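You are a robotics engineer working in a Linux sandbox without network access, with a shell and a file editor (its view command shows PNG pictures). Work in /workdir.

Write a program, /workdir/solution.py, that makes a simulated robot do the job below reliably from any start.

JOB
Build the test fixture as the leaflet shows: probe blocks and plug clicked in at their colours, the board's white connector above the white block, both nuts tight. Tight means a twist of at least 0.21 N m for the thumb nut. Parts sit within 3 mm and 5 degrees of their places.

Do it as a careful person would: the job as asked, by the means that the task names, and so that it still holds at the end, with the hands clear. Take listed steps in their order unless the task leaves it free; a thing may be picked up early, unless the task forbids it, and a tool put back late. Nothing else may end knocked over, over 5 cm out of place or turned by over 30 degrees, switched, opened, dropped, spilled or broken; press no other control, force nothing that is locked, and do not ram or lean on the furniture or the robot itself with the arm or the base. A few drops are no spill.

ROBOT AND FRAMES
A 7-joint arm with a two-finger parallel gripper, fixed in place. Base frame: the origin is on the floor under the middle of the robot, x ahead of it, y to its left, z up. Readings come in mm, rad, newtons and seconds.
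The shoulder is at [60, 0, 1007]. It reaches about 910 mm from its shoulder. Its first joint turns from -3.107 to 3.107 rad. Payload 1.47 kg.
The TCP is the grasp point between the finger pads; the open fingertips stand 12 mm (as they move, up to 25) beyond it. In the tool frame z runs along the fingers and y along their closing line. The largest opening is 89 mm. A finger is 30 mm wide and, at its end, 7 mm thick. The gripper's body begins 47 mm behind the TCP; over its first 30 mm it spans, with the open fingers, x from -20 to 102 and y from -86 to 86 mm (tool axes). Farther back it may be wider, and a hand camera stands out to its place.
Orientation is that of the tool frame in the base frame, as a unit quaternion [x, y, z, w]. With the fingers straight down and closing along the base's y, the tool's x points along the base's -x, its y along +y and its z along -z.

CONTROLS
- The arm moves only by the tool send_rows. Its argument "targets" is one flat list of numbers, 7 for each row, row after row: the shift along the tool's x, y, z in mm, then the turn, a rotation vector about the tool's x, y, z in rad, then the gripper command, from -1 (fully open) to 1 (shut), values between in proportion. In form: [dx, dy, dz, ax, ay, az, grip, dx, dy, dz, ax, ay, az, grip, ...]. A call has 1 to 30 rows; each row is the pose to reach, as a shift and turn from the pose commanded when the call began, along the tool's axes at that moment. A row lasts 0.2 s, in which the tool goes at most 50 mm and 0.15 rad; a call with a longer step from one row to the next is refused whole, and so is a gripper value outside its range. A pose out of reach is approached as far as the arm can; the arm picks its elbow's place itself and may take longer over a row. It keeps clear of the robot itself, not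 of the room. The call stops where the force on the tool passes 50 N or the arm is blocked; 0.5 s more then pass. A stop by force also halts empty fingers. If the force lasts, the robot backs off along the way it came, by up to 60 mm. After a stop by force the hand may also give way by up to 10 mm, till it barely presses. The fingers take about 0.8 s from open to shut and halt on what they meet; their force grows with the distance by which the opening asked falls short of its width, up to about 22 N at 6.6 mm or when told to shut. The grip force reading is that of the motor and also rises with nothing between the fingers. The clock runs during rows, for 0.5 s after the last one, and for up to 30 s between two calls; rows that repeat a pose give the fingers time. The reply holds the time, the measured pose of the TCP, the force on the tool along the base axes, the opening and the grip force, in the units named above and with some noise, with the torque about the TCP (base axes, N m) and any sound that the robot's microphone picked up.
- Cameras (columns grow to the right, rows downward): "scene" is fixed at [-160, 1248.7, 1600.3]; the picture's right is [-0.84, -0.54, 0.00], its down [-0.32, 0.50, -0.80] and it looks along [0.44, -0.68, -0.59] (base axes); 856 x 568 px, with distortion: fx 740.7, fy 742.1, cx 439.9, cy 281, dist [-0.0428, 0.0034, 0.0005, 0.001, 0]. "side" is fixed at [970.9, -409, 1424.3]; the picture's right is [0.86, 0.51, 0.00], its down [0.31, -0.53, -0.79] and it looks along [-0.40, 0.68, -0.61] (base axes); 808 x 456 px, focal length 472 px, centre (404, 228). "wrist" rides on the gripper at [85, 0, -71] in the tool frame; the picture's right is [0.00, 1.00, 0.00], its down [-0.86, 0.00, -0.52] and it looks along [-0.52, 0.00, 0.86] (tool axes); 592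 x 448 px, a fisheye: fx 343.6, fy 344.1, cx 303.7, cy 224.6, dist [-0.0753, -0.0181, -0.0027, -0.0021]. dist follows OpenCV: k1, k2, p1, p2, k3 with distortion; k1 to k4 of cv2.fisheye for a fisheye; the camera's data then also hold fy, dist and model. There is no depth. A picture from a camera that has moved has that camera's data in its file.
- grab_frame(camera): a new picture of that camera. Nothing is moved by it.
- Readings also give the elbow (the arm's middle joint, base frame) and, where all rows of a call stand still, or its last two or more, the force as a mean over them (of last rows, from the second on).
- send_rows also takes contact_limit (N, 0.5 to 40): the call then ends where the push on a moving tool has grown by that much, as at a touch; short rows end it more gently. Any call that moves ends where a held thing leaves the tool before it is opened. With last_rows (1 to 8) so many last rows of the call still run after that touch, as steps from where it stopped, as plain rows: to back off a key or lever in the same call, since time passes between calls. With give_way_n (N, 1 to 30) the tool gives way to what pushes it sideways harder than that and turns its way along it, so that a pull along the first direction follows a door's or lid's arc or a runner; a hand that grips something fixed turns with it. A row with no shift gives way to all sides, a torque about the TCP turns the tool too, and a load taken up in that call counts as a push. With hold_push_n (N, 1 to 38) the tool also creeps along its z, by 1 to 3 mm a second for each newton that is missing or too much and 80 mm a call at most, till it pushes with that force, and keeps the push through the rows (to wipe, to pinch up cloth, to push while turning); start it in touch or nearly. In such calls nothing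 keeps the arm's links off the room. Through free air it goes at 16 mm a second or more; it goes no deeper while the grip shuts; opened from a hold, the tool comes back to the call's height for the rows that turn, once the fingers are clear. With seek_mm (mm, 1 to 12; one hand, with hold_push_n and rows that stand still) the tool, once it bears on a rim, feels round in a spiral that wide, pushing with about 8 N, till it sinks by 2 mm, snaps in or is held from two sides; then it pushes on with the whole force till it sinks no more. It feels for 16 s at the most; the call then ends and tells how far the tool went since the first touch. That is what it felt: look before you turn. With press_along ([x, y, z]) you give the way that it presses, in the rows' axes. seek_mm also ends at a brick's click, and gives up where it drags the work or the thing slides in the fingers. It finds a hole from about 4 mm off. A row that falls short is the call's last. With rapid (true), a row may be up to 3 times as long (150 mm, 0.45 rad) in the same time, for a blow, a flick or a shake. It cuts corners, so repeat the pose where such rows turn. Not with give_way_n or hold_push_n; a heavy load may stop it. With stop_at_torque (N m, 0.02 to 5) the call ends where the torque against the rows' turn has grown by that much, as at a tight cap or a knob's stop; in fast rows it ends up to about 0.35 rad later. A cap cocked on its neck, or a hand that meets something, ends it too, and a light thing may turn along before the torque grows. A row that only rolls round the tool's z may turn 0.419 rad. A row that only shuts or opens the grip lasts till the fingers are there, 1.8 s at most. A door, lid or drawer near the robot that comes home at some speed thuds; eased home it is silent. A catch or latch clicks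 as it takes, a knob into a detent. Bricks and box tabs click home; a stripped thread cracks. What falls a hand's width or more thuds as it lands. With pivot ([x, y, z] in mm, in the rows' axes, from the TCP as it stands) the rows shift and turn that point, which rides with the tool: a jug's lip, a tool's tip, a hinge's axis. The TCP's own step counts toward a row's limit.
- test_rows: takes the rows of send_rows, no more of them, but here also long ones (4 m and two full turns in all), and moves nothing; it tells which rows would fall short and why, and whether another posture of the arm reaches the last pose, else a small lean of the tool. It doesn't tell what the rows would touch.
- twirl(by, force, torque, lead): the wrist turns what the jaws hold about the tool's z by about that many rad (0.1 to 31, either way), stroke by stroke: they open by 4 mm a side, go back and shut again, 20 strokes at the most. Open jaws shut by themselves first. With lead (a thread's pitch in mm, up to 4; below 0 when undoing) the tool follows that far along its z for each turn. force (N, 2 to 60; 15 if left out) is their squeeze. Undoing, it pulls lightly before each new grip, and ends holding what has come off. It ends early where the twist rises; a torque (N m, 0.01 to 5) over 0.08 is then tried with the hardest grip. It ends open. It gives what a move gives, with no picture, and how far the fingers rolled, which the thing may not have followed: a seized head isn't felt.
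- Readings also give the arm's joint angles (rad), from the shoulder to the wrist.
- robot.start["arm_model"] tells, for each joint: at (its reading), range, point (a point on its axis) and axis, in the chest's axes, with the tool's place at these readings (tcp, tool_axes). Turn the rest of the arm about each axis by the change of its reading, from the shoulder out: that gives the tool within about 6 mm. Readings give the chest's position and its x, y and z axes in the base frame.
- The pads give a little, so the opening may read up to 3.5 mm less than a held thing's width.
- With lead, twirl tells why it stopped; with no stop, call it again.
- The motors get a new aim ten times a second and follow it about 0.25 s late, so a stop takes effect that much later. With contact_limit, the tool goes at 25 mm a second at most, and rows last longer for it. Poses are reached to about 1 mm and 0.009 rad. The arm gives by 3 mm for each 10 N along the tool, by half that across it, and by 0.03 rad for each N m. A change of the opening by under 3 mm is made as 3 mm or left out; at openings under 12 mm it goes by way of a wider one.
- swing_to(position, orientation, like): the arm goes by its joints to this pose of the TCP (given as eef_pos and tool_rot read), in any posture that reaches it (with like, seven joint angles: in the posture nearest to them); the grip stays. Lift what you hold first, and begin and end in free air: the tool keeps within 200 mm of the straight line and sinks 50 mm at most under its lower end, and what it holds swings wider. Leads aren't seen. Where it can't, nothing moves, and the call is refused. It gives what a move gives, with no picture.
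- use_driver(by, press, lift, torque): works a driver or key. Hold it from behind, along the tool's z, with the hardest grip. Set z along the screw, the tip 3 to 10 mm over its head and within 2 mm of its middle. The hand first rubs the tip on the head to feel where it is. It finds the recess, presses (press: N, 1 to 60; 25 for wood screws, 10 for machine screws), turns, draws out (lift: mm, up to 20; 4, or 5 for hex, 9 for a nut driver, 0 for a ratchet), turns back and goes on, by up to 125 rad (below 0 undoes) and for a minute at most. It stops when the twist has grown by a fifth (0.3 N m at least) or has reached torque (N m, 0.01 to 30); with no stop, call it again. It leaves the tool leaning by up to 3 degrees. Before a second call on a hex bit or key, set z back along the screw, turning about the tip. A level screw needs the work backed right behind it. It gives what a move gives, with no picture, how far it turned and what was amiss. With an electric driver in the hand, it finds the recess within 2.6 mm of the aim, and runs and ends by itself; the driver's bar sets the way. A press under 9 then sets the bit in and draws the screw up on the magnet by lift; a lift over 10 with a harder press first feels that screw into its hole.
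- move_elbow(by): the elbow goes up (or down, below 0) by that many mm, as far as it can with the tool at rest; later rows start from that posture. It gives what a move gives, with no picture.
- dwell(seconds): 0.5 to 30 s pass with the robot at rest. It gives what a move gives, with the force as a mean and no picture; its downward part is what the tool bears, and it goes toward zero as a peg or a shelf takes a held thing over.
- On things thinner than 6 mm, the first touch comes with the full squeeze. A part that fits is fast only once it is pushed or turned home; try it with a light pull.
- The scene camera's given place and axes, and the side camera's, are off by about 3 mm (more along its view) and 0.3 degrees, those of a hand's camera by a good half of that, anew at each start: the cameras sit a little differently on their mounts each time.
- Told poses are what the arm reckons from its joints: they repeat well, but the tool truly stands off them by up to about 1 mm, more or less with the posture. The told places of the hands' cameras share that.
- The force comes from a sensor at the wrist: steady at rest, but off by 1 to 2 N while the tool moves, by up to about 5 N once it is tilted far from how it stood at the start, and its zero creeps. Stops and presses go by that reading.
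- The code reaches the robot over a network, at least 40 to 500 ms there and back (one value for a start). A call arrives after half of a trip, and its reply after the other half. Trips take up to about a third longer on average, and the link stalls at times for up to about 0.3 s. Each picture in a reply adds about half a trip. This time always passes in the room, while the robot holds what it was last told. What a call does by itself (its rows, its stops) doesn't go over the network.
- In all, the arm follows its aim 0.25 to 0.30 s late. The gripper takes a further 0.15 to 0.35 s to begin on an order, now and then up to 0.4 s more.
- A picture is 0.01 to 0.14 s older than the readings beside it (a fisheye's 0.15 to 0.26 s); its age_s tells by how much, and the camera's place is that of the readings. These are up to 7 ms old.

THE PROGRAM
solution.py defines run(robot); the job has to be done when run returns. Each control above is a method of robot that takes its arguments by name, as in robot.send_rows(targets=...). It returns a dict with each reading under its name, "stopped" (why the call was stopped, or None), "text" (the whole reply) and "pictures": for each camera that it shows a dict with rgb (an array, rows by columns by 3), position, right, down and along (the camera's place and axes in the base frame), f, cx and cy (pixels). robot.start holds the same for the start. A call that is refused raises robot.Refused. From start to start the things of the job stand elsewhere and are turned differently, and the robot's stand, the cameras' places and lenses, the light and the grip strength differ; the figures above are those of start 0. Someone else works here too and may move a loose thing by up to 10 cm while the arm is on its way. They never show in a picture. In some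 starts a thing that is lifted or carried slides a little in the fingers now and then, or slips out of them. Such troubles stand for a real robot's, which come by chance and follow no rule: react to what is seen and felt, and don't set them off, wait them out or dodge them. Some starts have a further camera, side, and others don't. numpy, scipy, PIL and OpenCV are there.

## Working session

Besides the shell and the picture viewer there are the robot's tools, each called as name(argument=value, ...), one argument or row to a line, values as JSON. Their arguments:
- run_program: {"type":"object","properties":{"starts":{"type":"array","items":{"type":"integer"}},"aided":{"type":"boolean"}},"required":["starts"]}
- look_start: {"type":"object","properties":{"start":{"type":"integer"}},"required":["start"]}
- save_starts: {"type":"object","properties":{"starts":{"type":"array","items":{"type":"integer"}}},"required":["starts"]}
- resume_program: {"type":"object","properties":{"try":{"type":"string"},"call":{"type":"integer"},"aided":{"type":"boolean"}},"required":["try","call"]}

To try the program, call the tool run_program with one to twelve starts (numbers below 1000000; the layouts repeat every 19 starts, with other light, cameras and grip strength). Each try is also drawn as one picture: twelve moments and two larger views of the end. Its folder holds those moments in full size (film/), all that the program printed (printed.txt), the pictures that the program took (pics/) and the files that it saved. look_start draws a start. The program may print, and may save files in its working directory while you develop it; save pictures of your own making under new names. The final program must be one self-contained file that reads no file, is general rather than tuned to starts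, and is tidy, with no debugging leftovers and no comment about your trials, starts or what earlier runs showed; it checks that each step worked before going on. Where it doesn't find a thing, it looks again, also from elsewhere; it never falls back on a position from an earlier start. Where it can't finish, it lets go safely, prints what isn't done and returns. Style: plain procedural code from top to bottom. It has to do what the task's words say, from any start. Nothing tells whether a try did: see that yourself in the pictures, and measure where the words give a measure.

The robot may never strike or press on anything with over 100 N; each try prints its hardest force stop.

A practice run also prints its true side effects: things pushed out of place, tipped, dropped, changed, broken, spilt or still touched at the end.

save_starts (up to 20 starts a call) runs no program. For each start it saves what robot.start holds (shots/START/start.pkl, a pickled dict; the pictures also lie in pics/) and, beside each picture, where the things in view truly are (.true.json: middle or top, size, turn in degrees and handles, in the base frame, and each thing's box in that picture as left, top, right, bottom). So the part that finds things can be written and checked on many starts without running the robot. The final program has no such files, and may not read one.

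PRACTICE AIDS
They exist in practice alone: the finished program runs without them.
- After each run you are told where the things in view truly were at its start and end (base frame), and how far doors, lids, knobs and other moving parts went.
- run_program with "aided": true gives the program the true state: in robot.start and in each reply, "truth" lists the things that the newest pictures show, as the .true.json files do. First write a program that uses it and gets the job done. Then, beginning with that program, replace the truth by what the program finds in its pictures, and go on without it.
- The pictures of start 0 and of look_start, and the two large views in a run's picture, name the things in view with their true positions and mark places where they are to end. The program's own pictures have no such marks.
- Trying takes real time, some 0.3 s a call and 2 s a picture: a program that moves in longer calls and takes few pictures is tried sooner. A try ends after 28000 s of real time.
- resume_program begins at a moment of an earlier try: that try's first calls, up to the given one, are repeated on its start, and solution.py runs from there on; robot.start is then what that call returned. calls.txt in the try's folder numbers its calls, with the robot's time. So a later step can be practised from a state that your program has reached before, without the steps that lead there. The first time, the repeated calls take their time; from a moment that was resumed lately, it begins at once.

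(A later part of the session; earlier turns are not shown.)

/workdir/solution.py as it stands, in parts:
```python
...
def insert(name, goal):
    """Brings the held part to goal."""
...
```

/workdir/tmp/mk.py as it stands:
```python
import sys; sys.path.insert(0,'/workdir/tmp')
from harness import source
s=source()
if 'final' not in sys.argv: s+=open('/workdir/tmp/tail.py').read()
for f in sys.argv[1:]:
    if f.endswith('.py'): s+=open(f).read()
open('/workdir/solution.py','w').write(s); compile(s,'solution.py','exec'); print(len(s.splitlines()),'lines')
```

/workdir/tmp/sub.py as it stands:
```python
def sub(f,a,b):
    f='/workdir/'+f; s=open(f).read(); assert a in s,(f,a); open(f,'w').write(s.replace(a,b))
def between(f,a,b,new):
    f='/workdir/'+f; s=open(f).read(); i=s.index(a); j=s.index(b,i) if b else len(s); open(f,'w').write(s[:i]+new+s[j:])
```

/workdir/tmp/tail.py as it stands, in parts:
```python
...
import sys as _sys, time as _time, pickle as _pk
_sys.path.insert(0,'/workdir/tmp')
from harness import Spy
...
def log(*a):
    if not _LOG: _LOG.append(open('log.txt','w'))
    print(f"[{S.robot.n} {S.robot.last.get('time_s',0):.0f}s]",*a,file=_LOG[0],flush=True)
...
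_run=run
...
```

run_program(
  starts=[87,88,90,91,92,93,94,81],
  aided=true,
)

```text
start 87: the program crashed; ended at 74 s after 50 calls; force stops 0; side effects: none; picture: runs/021_start87/film.png
truly, at the start (base frame, mm): fixture base middle [498.0, 190.0, 805.0], turned 36.0 degrees; brown carrier plate middle [681.0, 41.0, 752.0], turned -55.0 degrees; sample board middle [800.0, 107.0, 764.0], turned -45.0 degrees; clear pressure plate middle [462.0, 499.0, 757.0], turned 147.0 degrees; short brass spacer middle [205.0, 469.0, 751.0], turned -108.0 degrees; long black spacer middle [216.0, 561.0, 760.0], turned -139.0 degrees; locating pin middle [230.0, 595.0, 752.0], turned 133.0 degrees; short brass spacer middle [280.0, 649.0, 751.0], turned -23.0 degrees; long black spacer middle [507.0, 575.0, 760.0], turned 47.0 degrees; locating pin middle [345.0, 365.0, 752.0], turned -160.0 degrees; red probe block middle [232.0, 379.0, 759.0], turned -87.0 degrees; yellow probe block middle [460.0, 335.0, 759.0], turned -37.0 degrees; blue probe block middle [311.0, 420.0, 759.0], turned 78.0 degrees; white probe block middle [372.0, 306.0, 759.0], turned -165.0 degrees; orange coding plug middle [565.0, 11.0, 753.0], turned -151.0 degrees; thumb nut middle [602.0, -59.0, 748.0], turned 147.0 degrees
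truly, at the end (base frame, mm): fixture base middle [498.0, 190.0, 805.0], turned 36.0 degrees; brown carrier plate middle [681.0, 41.0, 752.0], turned -55.0 degrees; sample board middle [800.0, 107.0, 764.0], turned -45.0 degrees; clear pressure plate middle [462.0, 499.0, 757.0], turned 147.0 degrees; short brass spacer middle [205.0, 469.0, 751.0], turned -108.0 degrees; long black spacer middle [216.0, 561.0, 760.0], turned -139.0 degrees; locating pin middle [230.0, 595.0, 752.0], turned 133.0 degrees; short brass spacer middle [280.0, 649.0, 751.0], turned -23.0 degrees; long black spacer middle [507.0, 575.0, 760.0], turned 47.0 degrees; locating pin middle [345.0, 365.0, 752.0], turned -160.0 degrees; red probe block middle [232.0, 379.0, 759.0], turned -87.0 degrees; yellow probe block middle [460.0, 335.0, 759.0], turned -37.0 degrees; blue probe block middle [311.0, 420.0, 759.0], turned 78.0 degrees; white probe block middle [372.0, 306.0, 759.0], turned -165.0 degrees; orange coding plug middle [565.0, 11.0, 753.0], turned -151.0 degrees; thumb nut middle [602.0, -59.0, 748.0], turned 147.0 degrees
Traceback (most recent call last):
  File "solution.py", line 1468, in run
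    _run(spy)
    ~~~~^^^^^
  File "solution.py", line 1402, in run
    build_in(name, pose(place))
    ~~~~~~~~^^^^^^^^^^^^^^^^^^^
  File "solution.py", line 1492, in build_in
    try: _bi(name,place)
         ~~~^^^^^^^^^^^^
  File "solution.py", line 1431, in g
    try: r=f(*a,**k)
           ~^^^^^^^^
  File "solution.py", line 1374, in build_in
    attempt(9, bring, name, raised(place, THREAD) if name == "nut" else place, [])
    ~~~~~~~^^^^^^^^^^^^^^^^^^^^^^^^^^^^^^^^^^^^^^^^^^^^^^^^^^^^^^^^^^^^^^^^^^^^^^^
  File "solution.py", line 1354, in attempt
    return step(*args)
  File "solution.py", line 1364, in bring
    goal = fetch(name, S.base @ place, avoid)
  File "solution.py", line 1338, in fetch
    part, views = locate(name, fallen=bool(avoid))
                  ~~~~~~^^^^^^^^^^^^^^^^^^^^^^^^^^
  File "solution.py", line 1429, in g
    if tag: S.robot.tag=tag(*a)
                        ~~~^^^^
TypeError: <lambda>() missing 1 required positional argument: 'fallen'

start 88: the program crashed; ended at 69 s after 47 calls; force stops 0; side effects: none; picture: runs/021_start88/film.png
truly, at the start (base frame, mm): fixture base middle [506.0, 429.0, 805.0], turned -54.0 degrees; brown carrier plate middle [609.0, 83.0, 750.0], turned -34.0 degrees; sample board middle [694.0, 213.0, 764.0], turned -45.0 degrees; clear pressure plate middle [380.0, 701.0, 757.0], turned -133.0 degrees; short brass spacer middle [82.0, 500.0, 751.0], turned 81.0 degrees; long black spacer middle [39.0, 623.0, 760.0], turned -117.0 degrees; locating pin middle [195.0, 344.0, 752.0], turned 166.0 degrees; short brass spacer middle [247.0, 671.0, 751.0], turned -53.0 degrees; long black spacer middle [217.0, 700.0, 760.0], turned 112.0 degrees; locating pin middle [375.0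, 342.0, 752.0], turned -147.0 degrees; red probe block middle [154.0, 439.0, 759.0], turned 180.0 degrees; yellow probe block middle [242.0, 317.0, 759.0], turned 39.0 degrees; blue probe block middle [112.0, 549.0, 759.0], turned 1.0 degrees; white probe block middle [269.0, 401.0, 759.0], turned 129.0 degrees; orange coding plug middle [359.0, 225.0, 753.0], turned -89.0 degrees; thumb nut middle [459.0, 183.0, 748.0], turned -11.0 degrees
truly, at the end (base frame, mm): fixture base middle [506.0, 429.0, 805.0], turned -54.0 degrees; brown carrier plate middle [609.0, 83.0, 750.0], turned -34.0 degrees; sample board middle [694.0, 213.0, 764.0], turned -45.0 degrees; clear pressure plate middle [380.0, 701.0, 757.0], turned -133.0 degrees; short brass spacer middle [82.0, 500.0, 751.0], turned 81.0 degrees; long black spacer middle [39.0, 623.0, 760.0], turned -117.0 degrees; locating pin middle [195.0, 344.0, 752.0], turned 166.0 degrees; short brass spacer middle [247.0, 671.0, 751.0], turned -53.0 degrees; long black spacer middle [217.0, 700.0, 760.0], turned 112.0 degrees; locating pin middle [375.0, 342.0, 752.0], turned -147.0 degrees; red probe block middle [154.0, 439.0, 759.0], turned 180.0 degrees; yellow probe block middle [242.0, 317.0, 759.0], turned 39.0 degrees; blue probe block middle [112.0, 549.0, 759.0], turned 1.0 degrees; white probe block middle [269.0, 401.0, 759.0], turned 129.0 degrees; orange coding plug middle [359.0, 225.0, 753.0], turned -89.0 degrees; thumb nut middle [459.0, 183.0, 748.0], turned -11.0 degrees
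Traceback (most recent call last):
  File "solution.py", line 1468, in run
    _run(spy)
    ~~~~^^^^^
  File "solution.py", line 1402, in run
    build_in(name, pose(place))
    ~~~~~~~~^^^^^^^^^^^^^^^^^^^
  File "solution.py", line 1492, in build_in
    try: _bi(name,place)
         ~~~^^^^^^^^^^^^
  File "solution.py", line 1431, in g
    try: r=f(*a,**k)
           ~^^^^^^^^
  File "solution.py", line 1374, in build_in
    attempt(9, bring, name, raised(place, THREAD) if name == "nut" else place, [])
    ~~~~~~~^^^^^^^^^^^^^^^^^^^^^^^^^^^^^^^^^^^^^^^^^^^^^^^^^^^^^^^^^^^^^^^^^^^^^^^
  File "solution.py", line 1354, in attempt
    return step(*args)
  File "solution.py", line 1364, in bring
    goal = fetch(name, S.base @ place, avoid)
  File "solution.py", line 1338, in fetch
    part, views = locate(name, fallen=bool(avoid))
                  ~~~~~~^^^^^^^^^^^^^^^^^^^^^^^^^^
  File "solution.py", line 1429, in g
    if tag: S.robot.tag=tag(*a)
                        ~~~^^^^
TypeError: <lambda>() missing 1 required positional argument: 'fallen'

start 90: the program crashed; ended at 86 s after 58 calls; force stops 0; side effects: none; picture: runs/021_start90/film.png
truly, at the start (base frame, mm): fixture base middle [447.0, -221.0, 805.0], turned -176.0 degrees; brown carrier plate middle [451.0, -440.0, 756.0], turned -90.0 degrees; sample board middle [576.0, -431.0, 763.0], turned -108.0 degrees; clear pressure plate middle [651.0, 230.0, 757.0], turned 103.0 degrees; short brass spacer middle [639.0, -22.0, 751.0], turned 12.0 degrees; long black spacer middle [562.0, 135.0, 760.0], turned 44.0 degrees; locating pin middle [312.0, 52.0, 752.0], turned 45.0 degrees; short brass spacer middle [332.0, 266.0, 751.0], turned -140.0 degrees; long black spacer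 middle [378.0, -81.0, 760.0], turned -96.0 degrees; locating pin middle [431.0, 308.0, 752.0], turned 163.0 degrees; red probe block middle [550.0, 87.0, 759.0], turned 107.0 degrees; yellow probe block middle [365.0, 71.0, 759.0], turned 102.0 degrees; blue probe block middle [308.0, 141.0, 759.0], turned -175.0 degrees; white probe block middle [554.0, -42.0, 759.0], turned 9.0 degrees; orange coding plug middle [277.0, -326.0, 753.0], turned -133.0 degrees; thumb nut middle [358.0, -417.0, 748.0], turned 127.0 degrees
truly, at the end (base frame, mm): fixture base middle [447.0, -221.0, 805.0], turned -176.0 degrees; brown carrier plate middle [451.0, -440.0, 756.0], turned -90.0 degrees; sample board middle [576.0, -431.0, 763.0], turned -108.0 degrees; clear pressure plate middle [651.0, 230.0, 757.0], turned 103.0 degrees; short brass spacer middle [639.0, -22.0, 751.0], turned 12.0 degrees; long black spacer middle [562.0, 135.0, 760.0], turned 44.0 degrees; locating pin middle [312.0, 52.0, 752.0], turned 45.0 degrees; short brass spacer middle [332.0, 266.0, 751.0], turned -140.0 degrees; long black spacer middle [378.0, -81.0, 760.0], turned -96.0 degrees; locating pin middle [431.0, 308.0, 752.0], turned 163.0 degrees; red probe block middle [550.0, 87.0, 759.0], turned 107.0 degrees; yellow probe block middle [365.0, 71.0, 759.0], turned 102.0 degrees; blue probe block middle [308.0, 141.0, 759.0], turned -175.0 degrees; white probe block middle [554.0, -42.0, 759.0], turned 9.0 degrees; orange coding plug middle [277.0, -326.0, 753.0], turned -133.0 degrees; thumb nut middle [358.0, -417.0, 748.0], turned 127.0 degrees
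Traceback (most recent call last):
  File "solution.py", line 1468, in run
    _run(spy)
    ~~~~^^^^^
  File "solution.py", line 1402, in run
    build_in(name, pose(place))
    ~~~~~~~~^^^^^^^^^^^^^^^^^^^
  File "solution.py", line 1492, in build_in
    try: _bi(name,place)
         ~~~^^^^^^^^^^^^
  File "solution.py", line 1431, in g
    try: r=f(*a,**k)
           ~^^^^^^^^
  File "solution.py", line 1374, in build_in
    attempt(9, bring, name, raised(place, THREAD) if name == "nut" else place, [])
    ~~~~~~~^^^^^^^^^^^^^^^^^^^^^^^^^^^^^^^^^^^^^^^^^^^^^^^^^^^^^^^^^^^^^^^^^^^^^^^
  File "solution.py", line 1354, in attempt
    return step(*args)
  File "solution.py", line 1364, in bring
    goal = fetch(name, S.base @ place, avoid)
  File "solution.py", line 1338, in fetch
    part, views = locate(name, fallen=bool(avoid))
                  ~~~~~~^^^^^^^^^^^^^^^^^^^^^^^^^^
  File "solution.py", line 1429, in g
    if tag: S.robot.tag=tag(*a)
                        ~~~^^^^
TypeError: <lambda>() missing 1 required positional argument: 'fallen'

start 91: the program crashed; ended at 77 s after 49 calls; force stops 0; side effects: none; picture: runs/021_start91/film.png
truly, at the start (base frame, mm): fixture base middle [478.0, 386.0, 805.0], turned 19.0 degrees; brown carrier plate middle [665.0, 114.0, 756.0], turned -45.0 degrees; sample board middle [767.0, 150.0, 763.0], turned 117.0 degrees; clear pressure plate middle [395.0, 751.0, 757.0], turned -95.0 degrees; short brass spacer middle [418.0, 558.0, 751.0], turned 11.0 degrees; long black spacer middle [298.0, 441.0, 760.0], turned -46.0 degrees; locating pin middle [378.0, 547.0, 752.0], turned 59.0 degrees; short brass spacer middle [119.0, 439.0, 751.0], turned -126.0 degrees; long black spacer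 middle [182.0, 547.0, 760.0], turned 151.0 degrees; locating pin middle [383.0, 187.0, 752.0], turned -124.0 degrees; red probe block middle [208.0, 497.0, 759.0], turned -46.0 degrees; yellow probe block middle [201.0, 386.0, 759.0], turned 99.0 degrees; blue probe block middle [128.0, 632.0, 759.0], turned -157.0 degrees; white probe block middle [260.0, 415.0, 759.0], turned 125.0 degrees; orange coding plug middle [484.0, 173.0, 753.0], turned -33.0 degrees; thumb nut middle [526.0, 77.0, 748.0], turned 26.0 degrees
truly, at the end (base frame, mm): fixture base middle [478.0, 386.0, 805.0], turned 19.0 degrees; brown carrier plate middle [665.0, 114.0, 756.0], turned -45.0 degrees; sample board middle [767.0, 150.0, 763.0], turned 117.0 degrees; clear pressure plate middle [395.0, 751.0, 757.0], turned -95.0 degrees; short brass spacer middle [418.0, 558.0, 751.0], turned 11.0 degrees; long black spacer middle [298.0, 441.0, 760.0], turned -46.0 degrees; locating pin middle [378.0, 547.0, 752.0], turned 59.0 degrees; short brass spacer middle [119.0, 439.0, 751.0], turned -126.0 degrees; long black spacer middle [182.0, 547.0, 760.0], turned 151.0 degrees; locating pin middle [383.0, 187.0, 752.0], turned -124.0 degrees; red probe block middle [208.0, 497.0, 759.0], turned -46.0 degrees; yellow probe block middle [201.0, 386.0, 759.0], turned 99.0 degrees; blue probe block middle [128.0, 632.0, 759.0], turned -157.0 degrees; white probe block middle [260.0, 415.0, 759.0], turned 125.0 degrees; orange coding plug middle [484.0, 173.0, 753.0], turned -33.0 degrees; thumb nut middle [526.0, 77.0, 748.0], turned 26.0 degrees
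Traceback (most recent call last):
  File "solution.py", line 1468, in run
    _run(spy)
    ~~~~^^^^^
  File "solution.py", line 1402, in run
    build_in(name, pose(place))
    ~~~~~~~~^^^^^^^^^^^^^^^^^^^
  File "solution.py", line 1492, in build_in
    try: _bi(name,place)
         ~~~^^^^^^^^^^^^
  File "solution.py", line 1431, in g
    try: r=f(*a,**k)
           ~^^^^^^^^
  File "solution.py", line 1374, in build_in
    attempt(9, bring, name, raised(place, THREAD) if name == "nut" else place, [])
    ~~~~~~~^^^^^^^^^^^^^^^^^^^^^^^^^^^^^^^^^^^^^^^^^^^^^^^^^^^^^^^^^^^^^^^^^^^^^^^
  File "solution.py", line 1354, in attempt
    return step(*args)
  File "solution.py", line 1364, in bring
    goal = fetch(name, S.base @ place, avoid)
  File "solution.py", line 1338, in fetch
    part, views = locate(name, fallen=bool(avoid))
                  ~~~~~~^^^^^^^^^^^^^^^^^^^^^^^^^^
  File "solution.py", line 1429, in g
    if tag: S.robot.tag=tag(*a)
                        ~~~^^^^
TypeError: <lambda>() missing 1 required positional argument: 'fallen'

start 92: the program crashed; ended at 73 s after 46 calls; force stops 0; side effects: none; picture: runs/021_start92/film.png
truly, at the start (base frame, mm): fixture base middle [501.0, 337.0, 805.0], turned 149.0 degrees; brown carrier plate middle [665.0, 114.0, 756.0], turned -45.0 degrees; sample board middle [741.0, 185.0, 764.0], turned 130.0 degrees; clear pressure plate middle [340.0, 642.0, 757.0], turned 132.0 degrees; short brass spacer middle [282.0, 392.0, 751.0], turned 114.0 degrees; long black spacer middle [126.0, 518.0, 760.0], turned 162.0 degrees; locating pin middle [326.0, 336.0, 752.0], turned -7.0 degrees; short brass spacer middle [76.0, 567.0, 751.0], turned -8.0 degrees; long black spacer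 middle [218.0, 595.0, 766.0], turned 120.0 degrees; locating pin middle [449.0, 511.0, 752.0], turned -136.0 degrees; red probe block middle [156.0, 452.0, 759.0], turned -27.0 degrees; yellow probe block middle [371.0, 238.0, 759.0], turned 48.0 degrees; blue probe block middle [184.0, 560.0, 759.0], turned 134.0 degrees; white probe block middle [239.0, 440.0, 759.0], turned 143.0 degrees; orange coding plug middle [440.0, 197.0, 753.0], turned -103.0 degrees; thumb nut middle [674.0, -10.0, 748.0], turned 61.0 degrees
truly, at the end (base frame, mm): fixture base middle [501.0, 337.0, 805.0], turned 149.0 degrees; brown carrier plate middle [665.0, 114.0, 756.0], turned -45.0 degrees; sample board middle [741.0, 185.0, 764.0], turned 130.0 degrees; clear pressure plate middle [340.0, 642.0, 757.0], turned 132.0 degrees; short brass spacer middle [282.0, 392.0, 751.0], turned 114.0 degrees; long black spacer middle [126.0, 518.0, 760.0], turned 162.0 degrees; locating pin middle [326.0, 336.0, 752.0], turned -7.0 degrees; short brass spacer middle [76.0, 567.0, 751.0], turned -8.0 degrees; long black spacer middle [218.0, 595.0, 766.0], turned 120.0 degrees; locating pin middle [449.0, 511.0, 752.0], turned -136.0 degrees; red probe block middle [156.0, 452.0, 759.0], turned -27.0 degrees; yellow probe block middle [371.0, 238.0, 759.0], turned 48.0 degrees; blue probe block middle [184.0, 560.0, 759.0], turned 134.0 degrees; white probe block middle [239.0, 440.0, 759.0], turned 143.0 degrees; orange coding plug middle [440.0, 197.0, 753.0], turned -103.0 degrees; thumb nut middle [674.0, -10.0, 748.0], turned 61.0 degrees
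Traceback (most recent call last):
  File "solution.py", line 1468, in run
    _run(spy)
    ~~~~^^^^^
  File "solution.py", line 1402, in run
    build_in(name, pose(place))
    ~~~~~~~~^^^^^^^^^^^^^^^^^^^
  File "solution.py", line 1492, in build_in
    try: _bi(name,place)
         ~~~^^^^^^^^^^^^
  File "solution.py", line 1431, in g
    try: r=f(*a,**k)
           ~^^^^^^^^
  File "solution.py", line 1374, in build_in
    attempt(9, bring, name, raised(place, THREAD) if name == "nut" else place, [])
    ~~~~~~~^^^^^^^^^^^^^^^^^^^^^^^^^^^^^^^^^^^^^^^^^^^^^^^^^^^^^^^^^^^^^^^^^^^^^^^
  File "solution.py", line 1354, in attempt
    return step(*args)
  File "solution.py", line 1364, in bring
    goal = fetch(name, S.base @ place, avoid)
  File "solution.py", line 1338, in fetch
    part, views = locate(name, fallen=bool(avoid))
                  ~~~~~~^^^^^^^^^^^^^^^^^^^^^^^^^^
  File "solution.py", line 1429, in g
    if tag: S.robot.tag=tag(*a)
                        ~~~^^^^
TypeError: <lambda>() missing 1 required positional argument: 'fallen'

start 93: the program crashed; ended at 102 s after 58 calls; force stops 0; side effects: none; picture: runs/021_start93/film.png
truly, at the start (base frame, mm): fixture base middle [529.0, 219.0, 805.0], turned -138.0 degrees; brown carrier plate middle [661.0, 42.0, 756.0], turned -46.0 degrees; sample board middle [729.0, 107.0, 764.0], turned -45.0 degrees; clear pressure plate middle [391.0, 645.0, 757.0], turned -49.0 degrees; short brass spacer middle [420.0, 270.0, 751.0], turned -132.0 degrees; long black spacer middle [189.0, 290.0, 760.0], turned 46.0 degrees; locating pin middle [220.0, 628.0, 752.0], turned -115.0 degrees; short brass spacer middle [199.0, 676.0, 751.0], turned -113.0 degrees; long black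 spacer middle [405.0, 480.0, 760.0], turned 7.0 degrees; locating pin middle [124.0, 482.0, 752.0], turned 0.0 degrees; red probe block middle [239.0, 408.0, 759.0], turned 78.0 degrees; yellow probe block middle [327.0, 328.0, 759.0], turned -46.0 degrees; blue probe block middle [168.0, 433.0, 759.0], turned 134.0 degrees; white probe block middle [264.0, 288.0, 759.0], turned 170.0 degrees; orange coding plug middle [486.0, 15.0, 753.0], turned 41.0 degrees; thumb nut middle [568.0, -29.0, 748.0], turned 148.0 degrees
truly, at the end (base frame, mm): fixture base middle [529.0, 219.0, 805.0], turned -138.0 degrees; brown carrier plate middle [661.0, 42.0, 756.0], turned -46.0 degrees; sample board middle [729.0, 107.0, 764.0], turned -45.0 degrees; clear pressure plate middle [391.0, 645.0, 757.0], turned -49.0 degrees; short brass spacer middle [420.0, 270.0, 751.0], turned -132.0 degrees; long black spacer middle [189.0, 290.0, 760.0], turned 46.0 degrees; locating pin middle [220.0, 628.0, 752.0], turned -115.0 degrees; short brass spacer middle [199.0, 676.0, 751.0], turned -113.0 degrees; long black spacer middle [405.0, 480.0, 760.0], turned 7.0 degrees; locating pin middle [124.0, 482.0, 752.0], turned 0.0 degrees; red probe block middle [239.0, 408.0, 759.0], turned 78.0 degrees; yellow probe block middle [327.0, 328.0, 759.0], turned -46.0 degrees; blue probe block middle [168.0, 433.0, 759.0], turned 134.0 degrees; white probe block middle [264.0, 288.0, 759.0], turned 170.0 degrees; orange coding plug middle [486.0, 15.0, 753.0], turned 41.0 degrees; thumb nut middle [568.0, -29.0, 748.0], turned 148.0 degrees
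Traceback (most recent call last):
  File "solution.py", line 1468, in run
    _run(spy)
    ~~~~^^^^^
  File "solution.py", line 1402, in run
    build_in(name, pose(place))
    ~~~~~~~~^^^^^^^^^^^^^^^^^^^
  File "solution.py", line 1492, in build_in
    try: _bi(name,place)
         ~~~^^^^^^^^^^^^
  File "solution.py", line 1431, in g
    try: r=f(*a,**k)
           ~^^^^^^^^
  File "solution.py", line 1374, in build_in
    attempt(9, bring, name, raised(place, THREAD) if name == "nut" else place, [])
    ~~~~~~~^^^^^^^^^^^^^^^^^^^^^^^^^^^^^^^^^^^^^^^^^^^^^^^^^^^^^^^^^^^^^^^^^^^^^^^
  File "solution.py", line 1354, in attempt
    return step(*args)
  File "solution.py", line 1364, in bring
    goal = fetch(name, S.base @ place, avoid)
  File "solution.py", line 1338, in fetch
    part, views = locate(name, fallen=bool(avoid))
                  ~~~~~~^^^^^^^^^^^^^^^^^^^^^^^^^^
  File "solution.py", line 1429, in g
    if tag: S.robot.tag=tag(*a)
                        ~~~^^^^
TypeError: <lambda>() missing 1 required positional argument: 'fallen'

start 94: the program crashed; ended at 81 s after 59 calls; force stops 0; side effects: none; picture: runs/021_start94/film.png
truly, at the start (base frame, mm): fixture base middle [387.0, -141.0, 805.0], turned 7.0 degrees; brown carrier plate middle [424.0, -408.0, 754.0], turned -92.0 degrees; sample board middle [573.0, -375.0, 760.0], turned 119.0 degrees; clear pressure plate middle [581.0, 268.0, 757.0], turned 88.0 degrees; short brass spacer middle [450.0, 357.0, 751.0], turned -53.0 degrees; long black spacer middle [662.0, -143.0, 760.0], turned -173.0 degrees; locating pin middle [564.0, -110.0, 752.0], turned 166.0 degrees; short brass spacer middle [484.0, -30.0, 751.0], turned 91.0 degrees; long black spacer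 middle [657.0, 190.0, 760.0], turned -173.0 degrees; locating pin middle [617.0, 108.0, 752.0], turned 127.0 degrees; red probe block middle [426.0, 265.0, 759.0], turned 123.0 degrees; yellow probe block middle [362.0, 3.0, 759.0], turned -44.0 degrees; blue probe block middle [337.0, 300.0, 759.0], turned 81.0 degrees; white probe block middle [330.0, 81.0, 759.0], turned -26.0 degrees; orange coding plug middle [291.0, -269.0, 753.0], turned 141.0 degrees; thumb nut middle [351.0, -305.0, 748.0], turned 27.0 degrees
truly, at the end (base frame, mm): fixture base middle [387.0, -141.0, 805.0], turned 7.0 degrees; brown carrier plate middle [424.0, -408.0, 754.0], turned -92.0 degrees; sample board middle [573.0, -375.0, 760.0], turned 119.0 degrees; clear pressure plate middle [581.0, 268.0, 757.0], turned 88.0 degrees; short brass spacer middle [450.0, 357.0, 751.0], turned -53.0 degrees; long black spacer middle [662.0, -143.0, 760.0], turned -173.0 degrees; locating pin middle [564.0, -110.0, 752.0], turned 166.0 degrees; short brass spacer middle [484.0, -30.0, 751.0], turned 91.0 degrees; long black spacer middle [657.0, 190.0, 760.0], turned -173.0 degrees; locating pin middle [617.0, 108.0, 752.0], turned 127.0 degrees; red probe block middle [426.0, 265.0, 759.0], turned 123.0 degrees; yellow probe block middle [362.0, 3.0, 759.0], turned -44.0 degrees; blue probe block middle [337.0, 300.0, 759.0], turned 81.0 degrees; white probe block middle [330.0, 81.0, 759.0], turned -26.0 degrees; orange coding plug middle [291.0, -269.0, 753.0], turned 141.0 degrees; thumb nut middle [351.0, -305.0, 748.0], turned 27.0 degrees
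Traceback (most recent call last):
  File "solution.py", line 1468, in run
    _run(spy)
    ~~~~^^^^^
  File "solution.py", line 1402, in run
    build_in(name, pose(place))
    ~~~~~~~~^^^^^^^^^^^^^^^^^^^
  File "solution.py", line 1492, in build_in
    try: _bi(name,place)
         ~~~^^^^^^^^^^^^
  File "solution.py", line 1431, in g
    try: r=f(*a,**k)
           ~^^^^^^^^
  File "solution.py", line 1374, in build_in
    attempt(9, bring, name, raised(place, THREAD) if name == "nut" else place, [])
    ~~~~~~~^^^^^^^^^^^^^^^^^^^^^^^^^^^^^^^^^^^^^^^^^^^^^^^^^^^^^^^^^^^^^^^^^^^^^^^
  File "solution.py", line 1354, in attempt
    return step(*args)
  File "solution.py", line 1364, in bring
    goal = fetch(name, S.base @ place, avoid)
  File "solution.py", line 1338, in fetch
    part, views = locate(name, fallen=bool(avoid))
                  ~~~~~~^^^^^^^^^^^^^^^^^^^^^^^^^^
  File "solution.py", line 1429, in g
    if tag: S.robot.tag=tag(*a)
                        ~~~^^^^
TypeError: <lambda>() missing 1 required positional argument: 'fallen'

start 81: the program crashed; ended at 85 s after 65 calls; force stops 0; side effects: none; picture: runs/021_start81/film.png
truly, at the start (base frame, mm): fixture base middle [506.0, -100.0, 805.0], turned -90.0 degrees; brown carrier plate middle [451.0, -390.0, 756.0], turned -90.0 degrees; sample board middle [541.0, -390.0, 764.0], turned -90.0 degrees; clear pressure plate middle [712.0, 236.0, 757.0], turned 0.0 degrees; short brass spacer middle [519.0, 178.0, 748.0], turned -84.0 degrees; long black spacer middle [288.0, -48.0, 760.0], turned -64.0 degrees; locating pin middle [339.0, 235.0, 752.0], turned 73.0 degrees; short brass spacer middle [314.0, -109.0, 751.0], turned -11.0 degrees; long black spacer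 middle [377.0, -114.0, 760.0], turned 107.0 degrees; locating pin middle [604.0, -145.0, 752.0], turned -123.0 degrees; red probe block middle [541.0, 250.0, 759.0], turned 21.0 degrees; yellow probe block middle [421.0, 100.0, 759.0], turned 163.0 degrees; blue probe block middle [403.0, 303.0, 759.0], turned 95.0 degrees; white probe block middle [294.0, 173.0, 759.0], turned -46.0 degrees; orange coding plug middle [297.0, -316.0, 753.0], turned -36.0 degrees; thumb nut middle [324.0, -230.0, 748.0], turned -2.0 degrees
truly, at the end (base frame, mm): fixture base middle [506.0, -100.0, 805.0], turned -90.0 degrees; brown carrier plate middle [451.0, -390.0, 756.0], turned -90.0 degrees; sample board middle [541.0, -390.0, 764.0], turned -90.0 degrees; clear pressure plate middle [712.0, 236.0, 757.0], turned 0.0 degrees; short brass spacer middle [519.0, 178.0, 748.0], turned -84.0 degrees; long black spacer middle [288.0, -48.0, 760.0], turned -64.0 degrees; locating pin middle [339.0, 235.0, 752.0], turned 73.0 degrees; short brass spacer middle [314.0, -109.0, 751.0], turned -11.0 degrees; long black spacer middle [377.0, -114.0, 760.0], turned 107.0 degrees; locating pin middle [604.0, -145.0, 752.0], turned -123.0 degrees; red probe block middle [541.0, 250.0, 759.0], turned 21.0 degrees; yellow probe block middle [421.0, 100.0, 759.0], turned 163.0 degrees; blue probe block middle [403.0, 303.0, 759.0], turned 95.0 degrees; white probe block middle [294.0, 173.0, 759.0], turned -46.0 degrees; orange coding plug middle [297.0, -316.0, 753.0], turned -36.0 degrees; thumb nut middle [324.0, -230.0, 748.0], turned -2.0 degrees
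Traceback (most recent call last):
  File "solution.py", line 1468, in run
    _run(spy)
    ~~~~^^^^^
  File "solution.py", line 1402, in run
    build_in(name, pose(place))
    ~~~~~~~~^^^^^^^^^^^^^^^^^^^
  File "solution.py", line 1492, in build_in
    try: _bi(name,place)
         ~~~^^^^^^^^^^^^
  File "solution.py", line 1431, in g
    try: r=f(*a,**k)
           ~^^^^^^^^
  File "solution.py", line 1374, in build_in
    attempt(9, bring, name, raised(place, THREAD) if name == "nut" else place, [])
    ~~~~~~~^^^^^^^^^^^^^^^^^^^^^^^^^^^^^^^^^^^^^^^^^^^^^^^^^^^^^^^^^^^^^^^^^^^^^^^
  File "solution.py", line 1354, in attempt
    return step(*args)
  File "solution.py", line 1364, in bring
    goal = fetch(name, S.base @ place, avoid)
  File "solution.py", line 1338, in fetch
    part, views = locate(name, fallen=bool(avoid))
                  ~~~~~~^^^^^^^^^^^^^^^^^^^^^^^^^^
  File "solution.py", line 1429, in g
    if tag: S.robot.tag=tag(*a)
                        ~~~^^^^
TypeError: <lambda>() missing 1 required positional argument: 'fallen'
```

```bash
cd /workdir && cat > tmp/e.py <<'E'
import sys; sys.path.insert(0,'/workdir/tmp')
from sub import *
f='tmp/tail.py'
sub(f,"tag(*a)","tag(*a,**k)")
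sub(f,"    _run(spy)\n","""    try: _run(spy)
    except Exception as e:
        import traceback; log('!! CRASH',traceback.format_exc()); print('CRASH',repr(e),[(t.name,t.lineno) for t in traceback.extract_tb(e.__traceback__)][-3:])
""")
E
python tmp/e.py; cat > tmp/lint.py <<'E'
import ast,builtins,sys,inspect
src=open('/workdir/solution.py').read().split('# ======== dev')[0]; tree=ast.parse(src); G={}; exec(src,G)
used=set()
for fn in [n for n in ast.walk(tree) if isinstance(n,ast.FunctionDef)]:
    for n in ast.walk(fn):
        if isinstance(n,ast.Name) and isinstance(n.ctx,ast.Load): used.add(n.id)
for fn in [n for n in tree.body if isinstance(n,ast.FunctionDef)]:
    loc={n.id for n in ast.walk(fn) if isinstance(n,ast.Name) and not isinstance(n.ctx,ast.Load)}|{a.arg for n in ast.walk(fn) if isinstance(n,ast.arguments) for a in n.args+n.kwonlyargs+[x for x in(n.vararg,n.kwarg) if x]}|{n.name for n in ast.walk(fn) if isinstance(n,(ast.FunctionDef,ast.ExceptHandler))}
    for n in ast.walk(fn):
        if isinstance(n,ast.Name) and n.id not in loc and n.id not in G and not hasattr(builtins,n.id): print('undefined',n.id,n.lineno)
        if isinstance(n,ast.Call) and isinstance(n.func,ast.Name) and n.func.id in loc-{fn.name} and inspect.isfunction(G.get(n.func.id)): print('shadowed',n.func.id,n.lineno)
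        if isinstance(n,ast.Call) and isinstance(n.func,ast.Name) and n.func.id not in loc and inspect.isfunction(G.get(n.func.id)) and not any(isinstance(a,ast.Starred) for a in n.args) and all(k.arg for k in n.keywords):
            try: inspect.signature(G[n.func.id]).bind(*n.args,**{k.arg:0 for k in n.keywords})
            except TypeError as e: print('call',n.func.id,n.lineno,e)
allused={n.id for n in ast.walk(tree) if isinstance(n,ast.Name) and isinstance(n.ctx,ast.Load)}
print('unused',[k for k in G if k not in allused and k!='run' and not k.startswith('__')]); print('long',[i+1 for i,l in enumerate(src.splitlines()) if len(l)>120])
E
python tmp/mk.py tmp/sab.py; python tmp/lint.py
```

```text
1498 lines
unused ['wrapped']
long [214, 1062]
```

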